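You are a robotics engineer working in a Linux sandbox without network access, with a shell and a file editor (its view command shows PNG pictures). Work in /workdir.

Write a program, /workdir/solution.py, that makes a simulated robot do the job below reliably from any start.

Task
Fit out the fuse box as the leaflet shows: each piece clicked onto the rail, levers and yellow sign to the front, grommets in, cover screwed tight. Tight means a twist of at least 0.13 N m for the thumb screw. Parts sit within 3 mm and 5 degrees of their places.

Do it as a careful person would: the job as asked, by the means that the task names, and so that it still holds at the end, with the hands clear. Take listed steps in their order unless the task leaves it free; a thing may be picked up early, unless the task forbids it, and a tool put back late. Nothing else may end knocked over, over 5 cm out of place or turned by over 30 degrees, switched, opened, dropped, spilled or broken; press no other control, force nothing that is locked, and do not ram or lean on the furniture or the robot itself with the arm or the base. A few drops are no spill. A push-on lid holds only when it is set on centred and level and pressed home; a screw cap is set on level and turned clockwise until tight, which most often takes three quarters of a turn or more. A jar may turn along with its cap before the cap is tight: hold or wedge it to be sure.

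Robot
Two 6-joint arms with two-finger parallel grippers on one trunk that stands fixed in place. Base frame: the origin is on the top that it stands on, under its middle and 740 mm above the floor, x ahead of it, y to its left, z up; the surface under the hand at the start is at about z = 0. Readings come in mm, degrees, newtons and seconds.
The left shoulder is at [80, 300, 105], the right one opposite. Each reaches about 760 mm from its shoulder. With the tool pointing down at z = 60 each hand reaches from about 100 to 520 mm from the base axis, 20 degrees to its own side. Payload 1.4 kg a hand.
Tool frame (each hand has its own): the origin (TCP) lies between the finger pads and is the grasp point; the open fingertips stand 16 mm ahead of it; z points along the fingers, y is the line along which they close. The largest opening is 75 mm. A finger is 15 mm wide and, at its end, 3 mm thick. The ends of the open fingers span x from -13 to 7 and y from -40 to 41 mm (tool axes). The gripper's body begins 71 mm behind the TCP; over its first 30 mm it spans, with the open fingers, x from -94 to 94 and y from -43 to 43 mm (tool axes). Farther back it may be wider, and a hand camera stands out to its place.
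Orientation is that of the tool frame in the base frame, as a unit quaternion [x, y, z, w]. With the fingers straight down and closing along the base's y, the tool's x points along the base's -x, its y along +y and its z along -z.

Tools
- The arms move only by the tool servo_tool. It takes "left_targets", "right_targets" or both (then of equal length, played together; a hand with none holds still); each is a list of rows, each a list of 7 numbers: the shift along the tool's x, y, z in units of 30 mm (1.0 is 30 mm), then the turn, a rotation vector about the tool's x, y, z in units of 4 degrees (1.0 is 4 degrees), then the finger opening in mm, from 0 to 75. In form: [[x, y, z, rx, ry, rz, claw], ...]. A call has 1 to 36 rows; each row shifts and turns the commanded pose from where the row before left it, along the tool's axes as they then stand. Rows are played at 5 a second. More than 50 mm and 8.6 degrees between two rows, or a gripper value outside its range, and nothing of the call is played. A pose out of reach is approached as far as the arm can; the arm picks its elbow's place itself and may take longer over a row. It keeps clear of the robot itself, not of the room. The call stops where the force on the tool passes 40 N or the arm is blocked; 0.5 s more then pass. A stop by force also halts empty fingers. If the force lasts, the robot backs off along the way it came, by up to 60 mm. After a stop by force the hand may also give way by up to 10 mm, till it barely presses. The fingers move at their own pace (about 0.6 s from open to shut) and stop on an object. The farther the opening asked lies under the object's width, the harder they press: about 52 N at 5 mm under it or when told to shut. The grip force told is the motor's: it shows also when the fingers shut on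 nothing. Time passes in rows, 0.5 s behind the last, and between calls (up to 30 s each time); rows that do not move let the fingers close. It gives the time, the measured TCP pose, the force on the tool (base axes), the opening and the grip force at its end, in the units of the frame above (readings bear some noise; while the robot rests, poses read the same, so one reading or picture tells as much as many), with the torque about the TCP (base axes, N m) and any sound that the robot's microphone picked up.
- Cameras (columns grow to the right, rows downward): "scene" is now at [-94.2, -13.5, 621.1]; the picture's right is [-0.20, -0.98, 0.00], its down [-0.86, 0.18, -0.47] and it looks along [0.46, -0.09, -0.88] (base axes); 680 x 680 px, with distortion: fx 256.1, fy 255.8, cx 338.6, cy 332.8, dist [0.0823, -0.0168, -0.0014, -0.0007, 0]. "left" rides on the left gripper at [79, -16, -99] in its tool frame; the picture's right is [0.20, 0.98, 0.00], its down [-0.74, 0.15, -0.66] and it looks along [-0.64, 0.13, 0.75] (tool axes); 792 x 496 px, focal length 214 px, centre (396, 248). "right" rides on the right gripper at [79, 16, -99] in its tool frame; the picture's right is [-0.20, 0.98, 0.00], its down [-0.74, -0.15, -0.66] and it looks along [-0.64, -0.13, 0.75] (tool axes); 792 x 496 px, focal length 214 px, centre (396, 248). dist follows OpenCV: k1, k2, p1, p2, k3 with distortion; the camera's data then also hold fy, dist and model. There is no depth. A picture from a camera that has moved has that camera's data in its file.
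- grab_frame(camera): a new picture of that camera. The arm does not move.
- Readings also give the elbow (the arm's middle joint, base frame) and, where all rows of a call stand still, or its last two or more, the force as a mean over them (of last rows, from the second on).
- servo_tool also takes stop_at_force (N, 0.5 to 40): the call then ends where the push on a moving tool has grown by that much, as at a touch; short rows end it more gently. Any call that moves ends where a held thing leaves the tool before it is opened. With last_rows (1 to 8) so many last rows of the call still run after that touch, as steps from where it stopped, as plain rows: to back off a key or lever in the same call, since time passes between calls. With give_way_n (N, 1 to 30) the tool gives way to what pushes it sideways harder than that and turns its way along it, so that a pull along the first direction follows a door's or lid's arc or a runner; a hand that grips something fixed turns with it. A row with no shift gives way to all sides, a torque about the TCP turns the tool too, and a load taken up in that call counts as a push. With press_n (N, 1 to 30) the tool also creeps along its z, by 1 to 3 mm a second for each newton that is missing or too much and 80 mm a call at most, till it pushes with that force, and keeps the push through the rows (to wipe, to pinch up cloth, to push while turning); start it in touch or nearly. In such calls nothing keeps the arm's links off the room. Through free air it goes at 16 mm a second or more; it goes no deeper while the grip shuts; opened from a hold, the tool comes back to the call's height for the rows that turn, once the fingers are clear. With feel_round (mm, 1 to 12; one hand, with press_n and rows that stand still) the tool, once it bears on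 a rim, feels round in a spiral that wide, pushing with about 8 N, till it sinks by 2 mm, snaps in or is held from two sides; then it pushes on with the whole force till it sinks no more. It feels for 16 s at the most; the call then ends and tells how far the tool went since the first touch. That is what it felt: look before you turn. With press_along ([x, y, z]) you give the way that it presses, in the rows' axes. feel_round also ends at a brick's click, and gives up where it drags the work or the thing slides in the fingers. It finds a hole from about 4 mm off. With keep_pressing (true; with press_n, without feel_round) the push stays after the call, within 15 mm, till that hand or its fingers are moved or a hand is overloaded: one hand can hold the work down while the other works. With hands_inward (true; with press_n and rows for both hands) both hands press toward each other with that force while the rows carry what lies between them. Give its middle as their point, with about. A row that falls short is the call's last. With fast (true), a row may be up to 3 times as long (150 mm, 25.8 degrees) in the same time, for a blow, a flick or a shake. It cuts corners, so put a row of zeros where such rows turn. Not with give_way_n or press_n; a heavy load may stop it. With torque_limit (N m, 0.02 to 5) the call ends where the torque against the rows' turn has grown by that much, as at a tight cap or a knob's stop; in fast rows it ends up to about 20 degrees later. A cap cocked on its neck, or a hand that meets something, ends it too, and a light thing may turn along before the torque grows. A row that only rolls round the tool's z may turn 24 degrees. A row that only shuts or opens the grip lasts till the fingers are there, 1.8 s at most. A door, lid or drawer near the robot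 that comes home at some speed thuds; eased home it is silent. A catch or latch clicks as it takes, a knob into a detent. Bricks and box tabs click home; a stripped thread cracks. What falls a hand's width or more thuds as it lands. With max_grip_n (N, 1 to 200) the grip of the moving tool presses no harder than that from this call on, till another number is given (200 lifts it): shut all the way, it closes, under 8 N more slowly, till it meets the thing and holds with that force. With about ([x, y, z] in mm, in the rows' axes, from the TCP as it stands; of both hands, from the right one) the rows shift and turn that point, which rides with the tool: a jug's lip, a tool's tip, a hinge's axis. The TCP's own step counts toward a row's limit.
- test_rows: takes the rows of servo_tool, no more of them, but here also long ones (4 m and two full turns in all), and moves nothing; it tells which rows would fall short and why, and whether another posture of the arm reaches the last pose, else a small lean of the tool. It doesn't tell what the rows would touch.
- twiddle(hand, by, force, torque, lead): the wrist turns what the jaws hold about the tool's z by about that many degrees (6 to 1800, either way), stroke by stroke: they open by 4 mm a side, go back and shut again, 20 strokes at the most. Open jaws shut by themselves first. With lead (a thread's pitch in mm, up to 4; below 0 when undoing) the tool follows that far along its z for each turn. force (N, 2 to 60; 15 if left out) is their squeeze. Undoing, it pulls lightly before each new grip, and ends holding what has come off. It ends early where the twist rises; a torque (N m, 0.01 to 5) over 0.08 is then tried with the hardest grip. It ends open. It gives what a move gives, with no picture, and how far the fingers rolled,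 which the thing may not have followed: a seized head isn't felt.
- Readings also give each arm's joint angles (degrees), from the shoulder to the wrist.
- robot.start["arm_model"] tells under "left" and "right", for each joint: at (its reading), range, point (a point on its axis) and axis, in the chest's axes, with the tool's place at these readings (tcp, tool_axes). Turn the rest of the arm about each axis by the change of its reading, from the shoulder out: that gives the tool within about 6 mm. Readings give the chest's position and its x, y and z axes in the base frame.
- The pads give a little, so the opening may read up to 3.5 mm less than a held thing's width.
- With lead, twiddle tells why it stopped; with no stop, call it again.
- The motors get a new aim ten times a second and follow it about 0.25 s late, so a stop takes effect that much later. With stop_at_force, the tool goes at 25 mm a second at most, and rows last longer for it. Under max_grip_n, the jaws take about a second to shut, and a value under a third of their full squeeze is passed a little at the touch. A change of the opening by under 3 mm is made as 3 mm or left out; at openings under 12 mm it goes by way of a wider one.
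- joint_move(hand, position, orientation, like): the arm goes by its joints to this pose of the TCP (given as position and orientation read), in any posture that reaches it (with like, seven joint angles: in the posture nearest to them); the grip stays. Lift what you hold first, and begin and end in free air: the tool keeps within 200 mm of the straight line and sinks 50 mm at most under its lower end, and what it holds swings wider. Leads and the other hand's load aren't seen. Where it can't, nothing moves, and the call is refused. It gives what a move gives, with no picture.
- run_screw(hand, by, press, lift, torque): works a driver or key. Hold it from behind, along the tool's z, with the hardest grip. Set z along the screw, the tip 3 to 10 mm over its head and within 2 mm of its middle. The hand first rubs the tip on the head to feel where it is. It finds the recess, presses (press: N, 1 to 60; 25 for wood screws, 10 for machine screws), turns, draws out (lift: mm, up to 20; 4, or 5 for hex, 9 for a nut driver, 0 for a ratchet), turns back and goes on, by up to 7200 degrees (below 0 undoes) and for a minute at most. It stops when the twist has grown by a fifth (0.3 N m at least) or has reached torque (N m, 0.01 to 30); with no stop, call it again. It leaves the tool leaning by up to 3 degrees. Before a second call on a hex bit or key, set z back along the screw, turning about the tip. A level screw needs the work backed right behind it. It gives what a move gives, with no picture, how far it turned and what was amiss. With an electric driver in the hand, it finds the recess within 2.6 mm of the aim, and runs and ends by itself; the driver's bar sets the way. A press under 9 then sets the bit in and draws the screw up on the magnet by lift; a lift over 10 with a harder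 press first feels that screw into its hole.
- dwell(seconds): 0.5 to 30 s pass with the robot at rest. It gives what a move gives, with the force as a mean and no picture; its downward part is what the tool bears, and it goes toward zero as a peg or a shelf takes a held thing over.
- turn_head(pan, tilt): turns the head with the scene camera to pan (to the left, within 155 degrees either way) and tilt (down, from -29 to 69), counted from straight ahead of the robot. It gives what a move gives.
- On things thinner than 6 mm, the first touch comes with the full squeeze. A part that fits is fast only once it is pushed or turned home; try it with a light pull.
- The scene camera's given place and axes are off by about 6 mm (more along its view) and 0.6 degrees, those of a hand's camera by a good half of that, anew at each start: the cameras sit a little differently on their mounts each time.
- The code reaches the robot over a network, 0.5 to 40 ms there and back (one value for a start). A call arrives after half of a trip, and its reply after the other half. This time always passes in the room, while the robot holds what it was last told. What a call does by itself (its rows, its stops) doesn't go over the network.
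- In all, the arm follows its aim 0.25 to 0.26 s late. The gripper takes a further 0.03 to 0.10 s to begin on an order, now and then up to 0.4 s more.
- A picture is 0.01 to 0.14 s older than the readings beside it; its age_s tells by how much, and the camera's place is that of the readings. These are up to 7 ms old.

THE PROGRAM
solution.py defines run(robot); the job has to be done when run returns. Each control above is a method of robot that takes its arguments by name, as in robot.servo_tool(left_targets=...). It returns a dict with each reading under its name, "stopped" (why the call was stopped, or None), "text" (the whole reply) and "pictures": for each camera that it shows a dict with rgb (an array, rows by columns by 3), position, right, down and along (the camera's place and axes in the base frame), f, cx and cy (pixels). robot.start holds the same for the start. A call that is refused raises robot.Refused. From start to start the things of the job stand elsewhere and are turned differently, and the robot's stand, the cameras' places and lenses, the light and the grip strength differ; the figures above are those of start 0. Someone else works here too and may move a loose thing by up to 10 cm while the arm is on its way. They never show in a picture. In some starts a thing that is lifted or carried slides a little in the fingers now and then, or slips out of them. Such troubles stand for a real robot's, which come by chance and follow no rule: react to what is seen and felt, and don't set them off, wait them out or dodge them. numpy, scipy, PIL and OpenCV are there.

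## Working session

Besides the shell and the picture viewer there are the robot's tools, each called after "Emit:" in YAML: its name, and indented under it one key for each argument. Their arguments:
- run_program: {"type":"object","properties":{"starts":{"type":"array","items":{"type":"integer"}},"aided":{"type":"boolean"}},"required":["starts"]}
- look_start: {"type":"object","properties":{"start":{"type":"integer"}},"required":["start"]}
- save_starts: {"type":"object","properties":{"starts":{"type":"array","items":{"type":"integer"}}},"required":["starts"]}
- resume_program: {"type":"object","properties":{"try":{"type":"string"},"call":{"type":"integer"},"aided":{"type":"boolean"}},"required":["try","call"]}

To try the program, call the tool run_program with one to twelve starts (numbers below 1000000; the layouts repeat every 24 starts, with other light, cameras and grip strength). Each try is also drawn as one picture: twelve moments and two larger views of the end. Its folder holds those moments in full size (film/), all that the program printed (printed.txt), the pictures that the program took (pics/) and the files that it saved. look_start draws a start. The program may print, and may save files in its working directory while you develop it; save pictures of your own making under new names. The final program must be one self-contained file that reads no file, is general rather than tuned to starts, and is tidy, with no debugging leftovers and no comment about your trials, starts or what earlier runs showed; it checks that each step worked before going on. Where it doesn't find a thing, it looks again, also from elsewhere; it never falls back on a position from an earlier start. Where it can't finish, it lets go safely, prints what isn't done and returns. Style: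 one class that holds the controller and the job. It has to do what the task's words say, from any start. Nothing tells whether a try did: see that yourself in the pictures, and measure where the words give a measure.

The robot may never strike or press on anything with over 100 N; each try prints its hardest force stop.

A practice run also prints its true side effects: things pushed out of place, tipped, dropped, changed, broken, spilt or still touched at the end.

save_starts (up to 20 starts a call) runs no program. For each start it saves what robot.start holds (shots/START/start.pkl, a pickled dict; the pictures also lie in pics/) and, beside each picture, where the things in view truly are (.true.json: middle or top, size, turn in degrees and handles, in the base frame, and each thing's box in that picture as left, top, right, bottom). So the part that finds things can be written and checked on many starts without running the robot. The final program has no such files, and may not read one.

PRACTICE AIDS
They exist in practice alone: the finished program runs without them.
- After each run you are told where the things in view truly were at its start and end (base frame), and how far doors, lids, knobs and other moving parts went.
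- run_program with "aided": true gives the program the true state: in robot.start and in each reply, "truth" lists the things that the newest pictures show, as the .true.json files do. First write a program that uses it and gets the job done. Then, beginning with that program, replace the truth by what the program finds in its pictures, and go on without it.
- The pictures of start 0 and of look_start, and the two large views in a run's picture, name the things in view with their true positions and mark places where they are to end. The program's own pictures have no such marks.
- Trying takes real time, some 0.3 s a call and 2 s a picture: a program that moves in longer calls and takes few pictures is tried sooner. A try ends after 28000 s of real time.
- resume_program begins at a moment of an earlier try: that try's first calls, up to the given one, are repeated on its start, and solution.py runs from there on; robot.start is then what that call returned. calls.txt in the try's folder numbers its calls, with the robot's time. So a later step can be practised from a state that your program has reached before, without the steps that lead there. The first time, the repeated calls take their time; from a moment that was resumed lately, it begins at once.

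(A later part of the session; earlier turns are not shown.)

```bash
cd /workdir; sed -n 520,960p src/4_class.py
```

```text
        steep = unit(cameras[:, None, :3, 3] - points)[..., 2]
        merit = free * np.clip(steep / .7, 0, 1) * np.minimum(distance / np.maximum(norm(local, axis=2), 1), 1)
        self.chart()
        best = np.argsort(-merit.sum(1))[:1200]
        best = best[self.room(q[best]) >= MARGINS[-1]]
        best = best[self.room(q[best] + (0, 3, 0, 0, 0, 0)) >= MARGINS[-1]]
        return q[best], merit[best]

    def prepare(self, hand):
        """Puts a hand to work; the first time, calibrates it on the box."""
        self.hand = hand
        if self.arm.sightings:
            return
        corners = carry(self.box.pose, grid((-150, 0, 150), (-75, 75), (RIM,)))
        q, merit = self.vantages(corners, 300, 20000)
        q = q[merit.sum(1) >= min(.8 * merit.sum(1).max(), np.sort(merit.sum(1))[::-1][:150].min())]
        chosen = [q[0]]
        for _ in range(8):
            chosen.append(q[np.argmax(np.min([norm((q - other) * (1, 1, 1, 1.5, 1.5, .5), axis=1) for other in chosen], 0))])
        while chosen:
            goal = chosen.pop(np.argmin([abs(other - self.joints()).max() for other in chosen]))
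            self.travel(self.forward(goal))
            if self.arm.mount is self.arm.given_mount:
                self.find_fingers()
            before = len(self.arm.sightings)
            self.sight_box(self.look(), (12, 12, 8, 3, 3, 3) if before < 3 else (5, 5, 4, 1.5, 1.5, 1.5))
            if len(self.arm.sightings) > before:
                self.calibrate()
        if len(self.arm.sightings) < 3:
            raise RuntimeError('the hand camera does not find the box')

    def refresh(self, view, thing):
        """Measures a thing on the bench anew. Tells whether it is still there."""
        shape, pose, spread = thing.shape, levelled(thing.kind, thing.pose), ON_BENCH
        for holder in self.loose(HOLDER) if thing.kind == SCREW and pose[Z, Z] > .7 else ():
            ways = apart(holder.pose @ STANDS, pose)[0]
            if ways.min() < 10 and self.refresh(view, holder):
                pose[:3, 3], spread = (holder.pose @ STANDS)[ways.argmin(), :3, 3], IN_HOLDER
        others = self.around(view, thing)
        fits = [track(view, shape, pose, others, spread)]
        if thing.kind == SCREW and pose[Z, Z] < .7:
            fits.append(search(view, shape, pose, [carry(pose, shape.middle)[:2]], np.arange(0, 360, 15), 15, others))
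        fits = [found for found in fits if found.support > ENOUGH.get(thing.kind, .62) - .15]
        if fits:
            thing.pose = max(fits, key=lambda found: found.support + max(likeness(view, shape, found.pose, others), .3)).pose
            self.check_facing(view, thing)
        return bool(fits)

    def sight_leaflet(self, view):
        """Measures the leaflet anew if a view shows more of it than any before."""
        leaflet, = self.loose(LEAFLET)
        found = track(view, leaflet.shape, leaflet.pose, self.around(view, leaflet), (15, 15, 2, .6, .6, 2))
        if found.support > .5 and found.count > max(leaflet.edges, 25):
            leaflet.pose, leaflet.edges = levelled(LEAFLET, found.pose), found.count

    def check_facing(self, view, thing):
        """Weighs which way round a lever or the cover's sign is."""
        if thing.kind == COVER or (thing.kind in CAPS and thing.kind != 'blanking piece'):
            other = thing.pose @ MIRROR[1]
            thing.facing += difference(view, thing.shape, thing.pose, other, self.around(view, thing))
            if thing.facing < 0:
                thing.pose, thing.facing = other, -thing.facing

    def measure_grip(self, view):
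        """Finds how the held thing sits in the fingers."""
        thing = self.held
        pivoted = view.tool @ about((-1, 0, 7), turn(Y, (0, -12, 12, -24, 24))) @ self.grip
        fits = [track(view, thing.shape, pose, self.around(view, thing), IN_HAND, view.tool @ turn(X, 90)) for pose in pivoted]
        found = max(fits, key=lambda result: result.count ** .25 * result.support * (1.3 if result is fits[0] else 1))
        if found.support > .4:
            thing.pose, self.grip = found.pose, inv(view.tool) @ found.pose
        return found

    # ------------------------------------------------------------ finding the things

    def loose(self, *kinds):
        return [thing for thing in self.others(self.held) if thing.kind in (kinds or STOCK) and not thing.seated]

    def missing(self):
        """The kinds of which not all are accounted for."""
        known = [thing.kind for thing in self.things]
        return {kind for kind in STOCK if known.count(kind) < STOCK.count(kind)}

    def stray_points(self, view, margin):
        """Where on the bench a view shows edges that belong to nothing known."""
        points = on_level(view, strays(view, self.around(view), margin), 10)
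        return points[self.on_bench(points, 25 + .045 * norm(points, axis=1, keepdims=True))]

    def surplus(self, thing):
        return [other.kind for other in self.things].count(thing.kind) > STOCK.count(thing.kind)

    def identify(self, view, points):
        """Tries the shapes of the job on what shows these stray edges. Returns the kind and pose that fit best."""
        others, known = self.around(view), [thing.kind for thing in self.things]
        guesses = [(kind, model(kind).shape, *lie) for kind in (WIDE[0], ORDER[3], GROMMET, SCREW)
                   + (COVER,) * (COVER not in known) for lie in model(kind).lies]
        if HOLDER not in known:
            guesses += [(HOLDER, loaded_holder(screws), np.eye(4), 360 if screws == 1 else 180) for screws in range(3)]
        trials, sight = [], unit(points - view.pose[:3, 3])
        for kind, shape, rest, turns in guesses:
            yaws = np.arange(0, turns, min(15, 800 / shape.radius))
            found = search(view, shape, rest, [points.mean(0)[:2]], yaws, max(25, .9 * shape.radius), others)
            shown = in_sight(view, carry(found.pose, shape.corners), others).mean()
            if found.support < .4 or shown < .65 and kind in (GROMMET, SCREW):
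                continue
            if kind in CAPS:
                kind = cap_kind(view, kind, found.pose, others)
                if kind is None:
                    continue
                shape = model(kind).shape
                found = max((fit(view, shape, found.pose @ way, others, ON_BENCH) for way in MIRROR),
                            key=lambda result: result.count * result.support)
            found.kind, found.alike = kind, likeness(view, shape, found.pose, others)
            found.share = (cast([(shape, found.pose)], view.pose[:3, 3], sight, 4).body == 0).mean()
            trials.append(found)
        self.trials = trials
        good = [trial for trial in trials if trial.count > 25 and trial.share > .3 and trial.support > ENOUGH.get(trial.kind, .62)
                and trial.alike > {HOLDER: .3, SCREW: .4}.get(trial.kind, .45) and self.on_bench(trial.pose[:3, 3])]
        return max(good, key=lambda trial: trial.count * trial.support ** 2, default=None)

    def well_seen(self, view, kind, pose, *skip):
        skin = carry(pose, model(kind).skin)
        skin = skin[skin[:, 2] > .6 * skin[:, 2].max()]
        return plain_to_see(view.pose[:3, 3], skin).all() and in_sight(view, skin, self.around(view, *skip)).mean() > .85

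    def find_standing_screws(self, view):
        shape = model(SCREW).shape
        for pose in (holder.pose @ stand for holder in self.loose(HOLDER) for stand in STANDS):
            taken = any(apart(screw.pose, pose)[0] < 8 for screw in self.loose(SCREW))
            if not taken and self.well_seen(view, SCREW, pose):
                found = track(view, shape, pose, self.around(view), (2, 2, 1, .6, .6, .1))
                self.trials = [Record(kind='stand', support=found.support, count=found.count, alike=likeness(view, shape, found.pose, self.around(view)), share=0)]; self.trace('stand', None)
                if found.support > .45 and found.count > 15:
                    self.add(SCREW, found.pose)

    def scan(self, view, place=None, *skip):
        """Checks the known things in a view, or near a place in it, and adds new ones.

        Returns the points that it can make nothing of.
        """
        def near(points, radius):
            return place is None or norm((points - place)[..., :2], axis=-1) < radius

        for thing in self.loose():
            if (near(thing.pose[:3, 3], 130 + thing.shape.radius) and not any(thing is other for other in skip)
                    and self.well_seen(view, thing.kind, thing.pose, thing)
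                    and (self.surplus(thing) and place is None or not self.refresh(view, thing))):
                self.things = self.others(thing)
        puzzles = np.zeros((0, 3))
        for _ in range(16):
            if place is None:
                self.find_standing_screws(view)
            points = self.stray_points(view, 5)
            points = points[plain_to_see(view.pose[:3, 3], points) & ~within(points, puzzles, 3) & near(points, 100)]
            points = points[densest(points, 35)]
            if len(points) < (12 if place is None else 40):
                break
            found = self.identify(view, points)
            if found:
                self.check_facing(view, self.add(found.kind, found.pose))
            else:
                puzzles = np.vstack([puzzles, points])
        return np.vstack([puzzles] + [carry(thing.pose, thing.shape.middle) for thing in self.loose() if self.surplus(thing)])

    def disturbed(self, view, place, thing):
        """Tells whether, besides a thing, something has turned up near a place."""
        count = self.count
        self.scan(view, place, thing)
        return self.count > count

    def survey(self, points, weights, wanted=STOCK):
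        """Looks at points of the bench until they have been seen well, or the wanted kinds of things are all found.

        What stays a puzzle from several sides is charted as an unknown obstacle.
        """
        self.things = [thing for thing in self.things
                       if thing.kind != UNKNOWN or not within(thing.shape.middle[None], points[weights > 0], 40)[0]]
        self.surveying, eyes, failures = True, [], np.zeros(len(points))
        while len(eyes) < 24 and self.missing() & set(wanted):
            bodies = [(thing.shape, thing.pose) for thing in self.things] + [(shape, np.eye(4)) for shape in robot_shapes()[0]]
            weights[(cast(bodies, ZENITH, unit(points - ZENITH), 12).body >= 0) & (weights < 2.5)] = 0
            goal = self.best_vantage(points, weights, eyes)
            if goal is None:
                break
            eyes.append((self.forward(goal) @ self.arm.mount)[:3, 3])
            try:
                self.travel(self.forward(goal))
            except RuntimeError:
                continue
            view = self.look()
            self.sight_leaflet(view)
            puzzling = within(points, self.scan(view), 24)
            seen = plain_to_see(eyes[-1], points) & in_sight(view, points, self.around(view, *self.loose()), 5)
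            failures = np.where(seen, (failures + 1) * puzzling, failures)
            weights[:] = np.where(puzzling, (7 - 2 * failures) * (failures < 3), weights * np.where(seen, 0, .97))
        self.things = self.others(*self.loose(UNKNOWN) * (not self.missing()))
        for point in points[failures >= 3] if self.missing() else ():
            self.add(UNKNOWN, np.eye(4), solid([(disc(*point[:2], 16, (0, LYING), 8), DARK)], 99))
        self.surveying = False

    def best_vantage(self, points, weights, eyes):
        """Joint angles for a view, from a new side, of the place with most weight. Gives up what can't be seen."""
        while True:
            open_points = np.nonzero(weights)[0]
            focus = open_points[densest(points[open_points], 190, weights[open_points])]
            if weights[focus].sum() < 2.5:
                return None
            targets = points[self.random.choice(focus, 50, p=weights[focus] / weights[focus].sum())]
            q, merit = self.vantages(targets, 230)
            order, values = np.argsort(-merit.sum(1))[:80], []
            for k in order:
                eye = (self.forward(q[k]) @ self.arm.mount)[:3, 3]
                bodies = [(thing.shape, thing.pose) for thing in self.loose(BOX, LEAFLET)]
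                bodies += zip(robot_shapes()[1:3], self.links(q[k]))
                free = (cast(bodies, eye, unit(targets - eye), 6).body < 0) & plain_to_see(eye, targets)
                values.append(merit[k] @ free * min([1] + [norm(eye - other) / 100 for other in eyes]))
            if values and max(values) > 5:
                return q[order[np.argmax(values)]]
            weights[focus] = 0

    def park(self):
        """Folds the arm, turned as far to its own side as there is room."""
        self.chart()
        postures = np.array([(swing * SIDE[self.hand], *FOLDED) for swing in range(60, -61, -20)])
        self.travel(self.forward(postures[np.argmax(self.room(postures))]))

    def take_stock(self):
        """Finds the bench, the box and the loose things, and calibrates the arm that is to fit them."""
        views = self.look_round()
        for self.hand in SIDE:
            self.take_aim()
            self.glide([np.r_[self.aimed()[0], FOLDED]])
        views += self.look_round()
        self.find_bench(views)
        if not self.find_box(views):
            for self.hand in SIDE:
                self.glide([(-35 * SIDE[self.hand], *FOLDED)])
            views = self.look_round((-75, -25, 25, 75))
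            self.find_bench(views)
            if not self.find_box(views):
                raise RuntimeError('the box and its leaflet are not to be seen')
        self.find_walls(views)
        points = self.bench_points(30, 10)
        weights = np.ones(len(points))
        for view in views:
            weights[in_sight(view, points, self.around(view), 15)] = 0
        for view in views:
            weights[within(points, self.stray_points(view, 15), 25)] = 2
        far, near = sorted(SIDE, key=lambda hand: -norm(BASE[hand] - self.box.pose[:3, 3]))
        self.hand = far
        self.park()
        self.prepare(near)
        self.survey(points, weights * (norm(points - BASE[self.hand], axis=1) < 800))

    # ------------------------------------------------------------ planning

    def grasp_costs(self, poses, grasps, play=20):
        """For a thing in each of these poses, the cost of each grasp; infinite where it won't do."""
        tools = poses[:, None] @ np.array([grasp.pose for grasp in grasps])
        (q, slack), (back, back_slack) = (self.inverse(tools @ shift(z=-way)) for way in (0, BACK[-1]))
        slack = np.minimum(slack, back_slack + 1)
        good = (slack > 3.5) & (tools[..., 2, 2] < -.3)
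        room = np.full(good.shape, float(MARGINS[-1]))
        openings = np.array([round(grasp.width) + play for grasp in grasps])
        for opening, share in itertools.product(set(openings), (0, .8, 1.6)):
            some = good & (openings == opening)
            room[some] = np.minimum(room[some], self.clearance((q + share * (back - q))[some], opening) + 2 * (share > 0))
            good &= room > 3.9
        cost = 10 / np.maximum(slack, 1) + 8 / np.maximum(room - 2, 1) + [grasp.cost for grasp in grasps]
        for mishap in self.mishaps:
            cost += 8 * (norm((tools - mishap)[..., :3, 3], axis=-1) < 50) * (norm((tools - mishap)[..., :3, :3], axis=(2, 3)) < .5)
        return np.where(good, cost, np.inf)

    def free_places(self, thing, count):
        """Resting poses for a thing on free spots of the bench."""
        shape = model(thing.kind)
        rests = np.array([rest for rest in shape.rests if thing.kind != SCREW or rest[2, 2] < .7])
        angle, radius = self.random.uniform((-2.2, 170), (2.2, 440), (8 * count, 2)).T
        x, y, _ = BASE[self.hand]
        poses = (shift(x + radius * np.cos(angle), y + radius * np.sin(angle))
                 @ turn(Z, self.random.uniform(0, 360, len(angle))) @ rests[np.arange(len(angle)) % len(rests)])
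        points = carry(poses, shape.skin)
        return poses[self.on_bench(points, 60).all(1) & (self.gaps(points).min(1) >= 10)][:count]

    def plan(self, thing, seat):
        """The next grasp on the cheapest way to a thing's seat, and where it takes the thing."""
        grasps = model(thing.kind).grasps
        starts, ends = symmetries(thing.kind, levelled(thing.kind, thing.pose)), symmetries(thing.kind, seat)
        self.chart(thing, *[other for other in self.things if other.seated and thing.kind in CAPS])
        last = self.grasp_costs(ends, grasps, 12) + [0 if grasp.seats else np.inf for grasp in grasps]
        self.chart(thing)
        wide, tight = self.grasp_costs(starts, grasps), self.grasp_costs(starts, grasps, 9) + 5
        first = np.minimum(wide, tight)
        to_go, targets = last.min(0), ends[last.argmin(0)]
        onward = np.zeros(len(grasps), bool)
        if (first.min(0) + to_go).min() > 12:
            places = self.free_places(thing, 600)
            costs = self.grasp_costs(places, grasps)
            way = norm(places[:, :2, 3] - thing.pose[:2, 3], axis=1) / 250
            for _ in range(3):
                via = costs + (8 + way + (costs + to_go).min(1))[:, None]
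                better = via.min(0) < to_go
                to_go[better], targets[better] = via.min(0)[better], places[via.argmin(0)[better]]
                onward |= better
        start, k = np.unravel_index((first + to_go).argmin(), first.shape)
        return Record(cost=first[start, k] + to_go[k], hand=self.hand, grasp=grasps[k], start=starts[start],
                      target=targets[k], final=not onward[k],
                      opening=round(grasps[k].width) + (20 if wide[start, k] < tight[start, k] else 9))

    def plan_drag(self, thing):
        """A free stretch of bench that leads a thing to where it can be grasped, and a tool pose with the tip on its top."""
        self.chart(thing)
        pose = levelled(thing.kind, thing.pose)
        skin, middle = carry(pose, model(thing.kind).skin), carry(pose, thing.shape.middle)
        ways = np.vstack([carry(turn(Z, np.arange(0, 360, 15)), (length, 0, 0)) for length in (35, 60, 90, 130)])
        gaps = self.gaps(skin + np.linspace(0, ways, 10)[:, :, None]).min(2)
        ways = ways[(gaps[1:] >= np.minimum(gaps[0], 6)).all(0) & self.on_bench(middle + ways, 80)]
        reach = norm(middle + ways - BASE[self.hand], axis=1)
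        costs = self.grasp_costs(shift(*ways.T) @ pose, model(thing.kind).grasps).min(1, initial=30)
        outward = middle - BASE[self.hand]
        heading, lean, roll = grid((-40, -20, 0, 20, 40), np.arange(0, 63, 4), np.arange(0, 360, 15)).T
        top = skin[skin[:, 2] > skin[:, 2].max() - 1.5].mean(0)
        tools = (shift(*top) @ turn(Z, np.degrees(np.arctan2(outward[Y], outward[X])) + heading)
                 @ turn(Y, 180 - lean) @ turn(Z, roll) @ shift(*-TIP))
        astride = (abs(tools[:, :3, Y] @ pose[:3, Z]) < .2) & (abs(tools[:, Z, Y]) < .12)
        tools = tools[astride | (thing.kind != SCREW)]
        for way in ways[np.argsort(costs + abs(reach - 380) / 25 + norm(ways, axis=1) / 30)][:12]:
            q, slack = self.inverse(shift(*(np.linspace(0, way, 4) + (0, 0, 1)).T)[:, None] @ tools)
            good = slack.min(0) > 3
            room = self.clearance(q[:, good].reshape(-1, 6), 9).reshape(4, -1).min(0)
            merit = np.minimum(slack.min(0)[good], 12) + room - 10 * abs(tools[good, Z, Y]) - 5 * tools[good, Z, Z]
            if (room > 3.9).any():
                return way, tools[good][np.argmax(np.where(room > 3.9, merit, -99))]
        raise RuntimeError('the %s is out of reach' % thing.kind)

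    # ------------------------------------------------------------ handling

    def drag(self, thing):
        """Draws a thing that can't be grasped where it lies to a better place, with the fingertips on its top."""
        way, tool = self.plan_drag(thing)
        self.arm.opening = 50
        self.travel(self.forward(self.column(tool, 25)[-1]))
        start = thing.pose
        if not self.refresh(self.look(), thing):
            raise RuntimeError('the %s is not where it was' % thing.kind)
        tool = shift(*(thing.pose - start)[:2, 3]) @ tool
        self.set_fingers(9)
        self.move(shift(z=4) @ tool)
        self.settle(shift(z=4) @ tool, 2, TIP, tries=2)
        path = [self.pushing(pose, carry(pose, TIP), pull * unit(way) + (0, 0, -3))
                for pose, pull in zip(shift(*np.linspace(0, way, 8).T) @ tool, (0, 1, 2, 2, 2, 2, 2, 1))]
        self.glide(path[:1], .2); self.trace('on top', None)
        self.glide(path[1:], .15); self.trace('dragged', None)
        self.glide(self.column(self.tool(), 35), .3)
        self.set_fingers(50)
        view, pose = self.look(), levelled(thing.kind, thing.pose)
        middle = carry(pose, thing.shape.middle)
        found = search(view, thing.shape, pose, [(middle + way / 2)[:2]], np.arange(-45, 46, 15), 25 + norm(way) / 2,
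                       self.around(view, thing))
        thing.pose = found.pose if found.support > .4 else shift(*way) @ pose
        if not self.refresh(view, thing):
            raise RuntimeError('the %s is not where it was drawn to' % thing.kind)

    def pick(self, thing, seat):
        """Goes to a thing, looks at it from close by, takes it and lifts it. Returns the plan that it follows."""
        for _ in range(6):
            step = self.plan(thing, seat)
            if not np.isfinite(step.cost):
                self.drag(thing)
                continue
            self.arm.opening = step.opening
            stands = step.start @ step.grasp.pose @ shift(z=-BACK)
            self.travel(stands[np.argmax(self.inverse(stands)[1] > 2.4)])
            thing.pose = step.start
            view = self.look()
            if not self.refresh(view, thing):
                raise RuntimeError('the %s is not where it was' % thing.kind)
            way, angle = apart(thing.pose, step.start)
            if way < 8 and angle < 12 and not self.disturbed(view, thing.pose[:3, 3], thing):
                break
        else:
            raise RuntimeError('no grasp for the ' + thing.kind)
        goal = thing.pose @ step.grasp.pose
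        self.move(goal @ shift(z=-6))
        self.settle(goal @ shift(z=-6), 1.5, tries=2)
        self.move(goal)
        self.settle(goal, 1.0, tries=2)
        tool = self.tool()
        self.set_fingers(0, 25 if thing.kind == SCREW else 200)
        if not step.grasp.width - 5 < self.width < step.grasp.width + 2:
            raise RuntimeError('the grasp of the %s missed' % thing.kind)
        self.held, self.grip, self.span = thing, self.squared(inv(tool) @ thing.pose, step.grasp), self.width
        self.glide(self.column(self.tool(), 25), .3)
        return step

    @staticmethod
    def squared(grip, grasp):
        """A grip after the fingers have centred the thing and squared it up."""
        change = to_vector(grip @ grasp.pose)
        return from_vector(change * (1, 0, 1, 0, 1, 0)) @ inv(grasp.pose)

    def let_go(self, room=20):
        """Opens the fingers and draws the hand back."""
        thing = self.held
        thing.pose, self.held = self.tool() @ self.grip, None
        self.set_fingers(min(75, round(self.width + room)))
        start = self.forward(self.aimed())
        path, slack = self.inverse(start @ shift(z=-np.arange(5, 41, 5)))
        self.glide(path[slack > 0], .35)

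    def set_down(self, pose):
        """Sets the held thing on the bench in a resting pose."""
        thing = self.held
        self.travel(self.forward(self.column(pose @ inv(self.grip), LYING)[-1]), .8)
        view = self.look()
        self.measure_grip(view)
        if self.disturbed(view, pose[:3, 3], thing):
            raise RuntimeError('something has been moved')
        goal = pose @ inv(self.grip)
        self.move(shift(z=5) @ goal)
        self.settle(shift(z=5) @ goal, 2, tries=2)
        self.move(shift(z=-9) @ self.forward(self.aimed()), .25)
        self.relax()
        self.let_go()
        if not self.refresh(self.look(), thing):
            raise RuntimeError('the %s did not stay as it was set down' % thing.kind)

    def fetch(self, thing, seat):
        """Gets a thing into the hand with a grasp that can seat it. Returns the seat's pose for that grasp."""
        for _ in range(6):
            step = self.pick(thing, self.box.pose @ seat)
            if step.final:
                return inv(self.box.pose) @ step.target
            self.set_down(step.target)
        raise RuntimeError('no way to bring the %s to its place' % thing.kind)
```

```bash
cd /workdir; cat src/5_job.py
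```

```text
    # ------------------------------------------------------------ fitting

    def survey_seat(self):
        """Measures the held thing and the box in one picture. Returns the box's pose as seen from here."""
        view = self.look()
        self.measure_grip(view)
        found = self.sight_box(view)
        return found.pose if found.support > .3 else self.box.pose

    def hold_at(self, pose, tolerance):
        goal = pose @ inv(self.grip)
        self.move(goal)
        self.settle(goal, tolerance, self.grip[:3, 3])

    def reaches(self, pose):
        return self.inverse(pose @ inv(self.grip))[1] > 1.5

    def offset(self, pose):
        """Where the held thing is, seen from a pose, with the arm's bending under load taken off."""
        q = self.joints()
        return to_vector(inv(pose) @ self.forward(q - SAG * STIFFNESS * (self.aimed() - q)) @ self.grip)

    def press(self, pose, force=(0, 0, 0), rows=4):
        """Aims the held thing at a pose and beyond, so that it presses with a force in the pose's axes."""
        aim = self.pushing(pose @ inv(self.grip), pose[:3, 3], pose[:3, :3] @ force)
        rows = max(rows, int(max(apart(*self.forward([self.aimed(), aim])) / np.array([25, 5]))) + 1)
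        self.play(np.linspace(self.aimed(), aim, rows + 1)[1:])

    def snap_in(self, home, count):
        """Presses the held piece, harder and harder, until so many pieces are on the rail. Tells whether it snapped."""
        before = self.snaps
        for force in (12, 24, 32, 39, 46, 52):
            if self.snaps - self.pops < count:
                self.press(home, (.5, 0, -force))
        self.trace('pressed', home)
        self.press(home); self.trace('relaxed', home)
        return self.snaps > before or self.snaps - self.pops >= count

    def on_rail(self):
        return [thing for thing in self.things if thing.kind in CAPS and thing.seated]

    def leave(self, pose, room=12):
        """Lets go of a thing that is in its place."""
        thing = self.held
        thing.seated = True
        try:
            self.let_go(room)
        finally:
            thing.pose = pose

    def clip_on(self, thing, place):
        """Hooks a piece's front foot on the rail, against its neighbour or the end stop, and presses it home."""
        seat = self.fetch(thing, place)
        self.travel(self.box.pose @ shift(-9, 0, 22) @ seat @ inv(self.grip), .7)
        tilt, beside = about((0, 18, 0), turn(X, 3.5)), 10 if thing.kind == ORDER[0] else 20
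        for _ in range(4):
            home = self.survey_seat() @ place
            turned = inv(place) @ seat
            self.grip = self.grip @ inv(turned)
            seat = place
            self.press(home @ shift(-4, -3, beside) @ tilt); self.trace('beside', home)
            self.press(home @ shift(0, -3, beside) @ tilt, (1.5, 0, 0)); self.trace('against', home)
            self.press(home @ shift(0, -3, 4) @ tilt, (1.5, 0, -2)); self.trace('touch', home)
            self.press(home @ shift(0, 0, 2) @ tilt, (1.5, 3, -2)); self.trace('hook', home)
            self.press(home @ shift(0, 0, 1), (1, 2, -4)); self.trace('level', home)
            if self.offset(home)[Z] < 4 and self.snap_in(home, len(self.on_rail()) + 1):
                return self.leave(self.box.pose @ place)
            self.press(home @ shift(-2, 0, 24))
        raise RuntimeError('the %s does not click in' % thing.kind)

    def secure(self, *_):
        """Presses the pieces down again if one was heard to pop off the rail and not to snap back."""
        pieces = self.on_rail()
        for piece in sorted(pieces, key=lambda piece: carry(inv(self.box.pose), piece.pose[:3, 3])[X]):
            if self.snaps - self.pops >= len(pieces):
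                return
            self.chart(*pieces)
            grasps = [grasp for grasp in model(piece.kind).grasps if grasp.seats]
            grasp = grasps[self.grasp_costs(piece.pose[None], grasps, 12).argmin()]
            self.arm.opening = grasp.width + 12
            self.travel(piece.pose @ grasp.pose)
            self.settle(piece.pose @ grasp.pose, tries=2)
            self.set_fingers(0)
            self.held, self.grip, self.span = piece, inv(grasp.pose), self.width
            self.snap_in(piece.pose, len(pieces))
            self.leave(piece.pose)
        if self.snaps - self.pops < len(pieces):
            print('A piece may not be clicked in.')

    def slot_in(self, thing, place):
        """Dips a corner of a grommet into its notch, slides it up to the notch's side and pushes it down."""
        seat = self.fetch(thing, place)
        tilts = [turn(Y, 13 * way) for way in BOTH]
        k = np.argmax([self.inverse(self.box.pose @ seat @ shift(z=34) @ tilt @ inv(self.grip))[1] for tilt in tilts])
        way, tilt = BOTH[k], tilts[k]
        self.travel(self.box.pose @ seat @ shift(-4 * way, 0, 42) @ tilt @ inv(self.grip), .7)
        for across in (0, 0, 1.3, -1.3, 2.5, -2.5):
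            home = self.survey_seat() @ seat @ shift(y=across)
            aside = way * 6
            self.hold_at(home @ shift(-4 * way, 0, 35) @ tilt, .8); self.trace('over', home)
            self.press(home @ shift(-4 * way, 0, 23) @ tilt); self.trace('dip', home)
            if self.offset(home)[Z] < 29:
                self.press(home @ shift(z=23.5) @ tilt, (aside, 0, 0)); self.trace('hook', home)
                self.press(home @ shift(z=22) @ turn(Y, 3 * way), (aside, 0, -2)); self.trace('level', home)
                self.press(home @ shift(z=14), (aside / 2, 0, -3)); self.trace('half', home)
                if self.offset(home)[Z] < 20:
                    for force in (5, 15, 28):
                        self.press(home, (0, 0, -force)); self.trace('press', home)
                    self.press(home); self.trace('relaxed', home)
                    return self.leave(self.box.pose @ seat)
            self.press(home @ shift(-4 * way, 0, 42) @ tilt)
        raise RuntimeError('the grommet does not go into its notch')

    def put_on(self, thing, place):
        """Dips the front right corner of the cover's window beside the pieces, slides it up to them and lowers it."""
        self.fetch(thing, place)
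        tilt = about((-100, 23, 0), turn(X, 4) @ turn(Y, 1))
        self.travel(self.box.pose @ place @ shift(3, -3, 36) @ inv(self.grip), .6)
        for _ in range(5):
            home = self.survey_seat() @ place
            self.hold_at(home @ shift(3, -3, 25) @ tilt, 1.2); self.trace('over', home)
            self.press(home @ shift(3, -3, 12) @ tilt, (0, 0, -1.5)); self.trace('touch', home)
            self.press(home @ shift(z=10) @ tilt, (-3, 3, -1.5)); self.trace('hook', home)
            self.press(home @ shift(z=5), (-1.5, 1.5, -3)); self.trace('level', home)
            self.press(home, (0, 0, -5)); self.trace('down', home)
            self.press(home); self.trace('relaxed', home)
            if self.offset(home)[Z] < 3:
                return self.leave(self.box.pose @ place)
            self.press(home @ shift(z=32))
        raise RuntimeError('the cover does not go on')

    def stand_in(self, thing, place):
        """Rocks a screw's tip into the cover's hole, stirs it into the post and starts the thread."""
        seat = self.fetch(thing, place)
        cover = next(other for other in self.things if other.kind == COVER)
        self.travel(self.box.pose @ seat @ shift(z=24) @ inv(self.grip), .7)
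        for attempt, heading in enumerate((0, 180, 90, 270) * 2):
            view = self.look()
            self.measure_grip(view)
            found = track(view, cover.shape, cover.pose, self.around(view, cover), (2, 2, 1, .3, .3, .5), cover.pose)
            home = (found.pose if found.support > .4 else cover.pose) @ shift(z=-RIM) @ seat
            way = turn(Z, heading)
            tilt, short = way @ turn(Y, 10) @ inv(way), shift(*carry(way, (-1.5, 0, 0)))
            if not self.reaches(home @ shift(z=15) @ tilt):
                continue
            self.hold_at(home @ short @ shift(z=15) @ tilt, .7); self.trace('over', home)
            self.press(home @ short @ shift(z=9) @ tilt, (0, 0, -1)); self.trace('touch', home)
            self.press(home @ shift(z=9) @ tilt, carry(way, (2.5, 0, -1.5))); self.trace('hook', home)
            self.press(home @ shift(z=7), carry(way, (1.5, 0, -2.5))); self.trace('level', home)
            if self.offset(home)[Z] < 10 + attempt / 2 and self.start_thread(home):
                return self.leave(self.box.pose @ seat @ shift(z=4), 14)
            self.press(home @ shift(z=24))
        raise RuntimeError('the screw does not find its thread')

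    def start_thread(self, home):
        """Stirs the held screw in the cover's hole and turns it a little. Tells whether it then holds against a pull."""
        turns = [pose for pose in home @ turn(Z, np.arange(15, -26, -5)) if self.reaches(pose @ shift(z=5))] or [home]
        for heading in (0, 180, 90, 270, 45, 225, 135, 315):
            self.press(turns[0] @ shift(z=5), carry(turn(Z, heading), (3.5, 0, -2)), 3)
            if norm(self.offset(home)[:2]) > 9:
                self.trace('astray', home)
                return False
        self.press(turns[0] @ shift(z=5), (0, 0, -4)); self.trace('down', home)
        self.press(turns[-1] @ shift(z=5), (0, 0, -4))
        self.press(turns[-1] @ shift(z=5), (0, 0, -1)); self.trace('turned', home)
        *aside, low = self.offset(home)[:3]
        self.press(turns[-1] @ shift(z=low + 4), (0, 0, 6)); self.trace('pull', home)
        if norm(aside) > 5 or self.offset(home)[Z] > low + 2.5:
            return False
        self.press(turns[-1] @ shift(z=low))
        return True

    def tighten(self, _, place):
        """Turns a screw clockwise, stroke by stroke, until the wrist feels well over the twist asked for."""
        def standing():
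            return [thing for thing in self.things if thing.kind == SCREW and apart(thing.pose, self.box.pose @ place)[0] < 9]

        if not standing():
            self.do_step(self.stand_in, SCREW, place)
        screw, = standing()
        self.chart(screw)
        poses = self.box.pose @ place @ shift(z=2.5) @ turn(Z, -np.arange(0, 720, 3)) @ model(SCREW).grasps[0].pose
        q, slack = self.inverse(poses)
        good = (slack > 6) & (self.clearance(q, 36) > 3)
        arc = max(np.split(np.arange(len(q)), np.nonzero(~good)[0]), key=len)[1:]
        if len(arc) < 20:
            raise RuntimeError('no room to turn the screw')
        back, forth = q[arc], self.inverse(shift(z=-2) @ poses[arc])[0]
        self.arm.opening = 36
        self.travel(poses[arc[0]])
        firm = tight = False
        for _ in range(1100 // len(arc) + 4):
            self.settle(poses[arc[0]], 1.5, tries=2)
            self.set_fingers(0)
            if not 14 < self.width < 21:
                self.things = self.others(*[screw] * (self.width < 5))
                raise RuntimeError('the fingers miss the screw')
            twists = [self.play([angles]) or self.reading[self.hand + '_wrist_torque'][Z] for angles in forth[1:6]] if firm else [0] * 5
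            self.trace('twists %s' % twists, None)
            tight = np.mean(twists[1:]) > TWIST
            if tight:
                self.relax()
            else:
                firm = 'torque' in (self.follow(forth[5 * firm:], torque_limit=.14) or '')
            self.set_fingers(36)
            if tight:
                screw.pose = self.box.pose @ place
                return
            self.glide(back[np.argmin(abs(back - self.aimed()).max(1))::-1])
        raise RuntimeError('the screw does not get tight')

    # ------------------------------------------------------------ the whole job

    def choose(self, kind, place):
        """The loose thing of a kind that is easiest to bring to a place."""
        if not self.loose(kind):
            points = self.bench_points(30, 10)
            self.survey(points, 1.0 * (norm(points - BASE[self.hand], axis=1) < 800), [kind])
        things = self.loose(kind)
        if not things:
            raise RuntimeError('no %s is to be seen' % kind)
        return min(things, key=lambda thing: self.plan(thing, self.box.pose @ place).cost) if things[1:] else things[0]

    def put_away(self):
        """Sets the held thing down close by, if possible where it can be taken again."""
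        thing = self.held
        self.chart()
        places = self.free_places(thing, 900)
        costs = (self.grasp_costs(places, [Record(pose=inv(self.grip), width=self.width, cost=0)])[:, 0]
                 + np.minimum(self.grasp_costs(places, model(thing.kind).grasps).min(1), 99))
        if np.isfinite(costs).any():
            return self.set_down(places[np.argmin(costs + apart(places, self.tool() @ self.grip)[0] / 100)])
        pose = self.tool() @ self.grip
        places = shift(*(places[:, :3, 3] - pose[:3, 3]).T[:2], -carry(pose, thing.shape.corners)[:, 2].min()) @ pose
        self.set_down(places[np.argmax(self.inverse(places @ inv(self.grip))[1])])

    def recover(self, thing):
        """Frees the hand, or else looks for a thing round where it was last known to be."""
        if self.held:
            return self.leave(self.held.pose) if self.held.seated else self.put_away()
        self.set_fingers(min(75, round(self.width) + 20))
        if thing and not thing.seated:
            self.things = self.others(thing)
            points = self.bench_points(30, 10)
            self.survey(points, 1.0 * (norm((points - thing.pose[:3, 3])[:, :2], axis=1) < 150), [thing.kind])

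    def steps(self):
        """The leaflet's steps: what is done, the kind of thing that it takes, and its place in the box."""
        widths = np.array([18 * (1 + (kind in WIDE)) for kind in ORDER])
        posts = [shift(POST_X * side, 0, RIM - 7) for side in BOTH]
        return ([(self.slot_in, GROMMET, shift(NOTCH_X * side, WALL_Y, NOTCH_Z)) for side in BOTH]
                + [(self.clip_on, kind, shift(x, 0, FOOT)) for kind, x in zip(ORDER, 99 - widths.cumsum() + widths / 2)]
                + [(self.secure, None, None), (self.put_on, COVER, shift(z=RIM))]
                + [(self.stand_in, SCREW, post) for post in posts] + [(self.tighten, None, post) for post in posts])

    def do_step(self, action, kind, place):
        """Tries a step until it works, shunning the poses in which the hand has come to grief."""
        thing, self.mishaps = None, []
        for attempt in range(8):
            try:
                if attempt:
                    self.recover(thing)
                thing = kind and self.choose(kind, place)
                return action(thing, place)
            except self.troubles as trouble:
                if thing and thing.seated:
                    return
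                print('Trying again: %s.' % trouble)
                self.mishaps.append(self.tool())
        raise RuntimeError('no more tries')

    def stand_clear(self):
        """Sets down what the hand holds and folds the arm."""
        for _ in range(3):
            try:
                self.recover(None)
                return self.park()
            except self.troubles as trouble:
                print('While standing clear: %s.' % trouble)

    def work(self):
        steps = self.steps()
        try:
            self.take_stock()
            self.mark('stock')
            while steps:
                self.do_step(*steps[0])
                steps.pop(0)
                self.mark('s%d' % (16 - len(steps)))
            print('The fuse box is fitted out.')
        except self.troubles as trouble:
            print('Stopped: %s.' % trouble)
            print('Not done: %s.' % ', '.join(kind or 'tightening a screw' for _, kind, _ in steps))
        self.stand_clear()

    def trace(self, tag, home):
        pass

    def mark(self, name):
        pass
```

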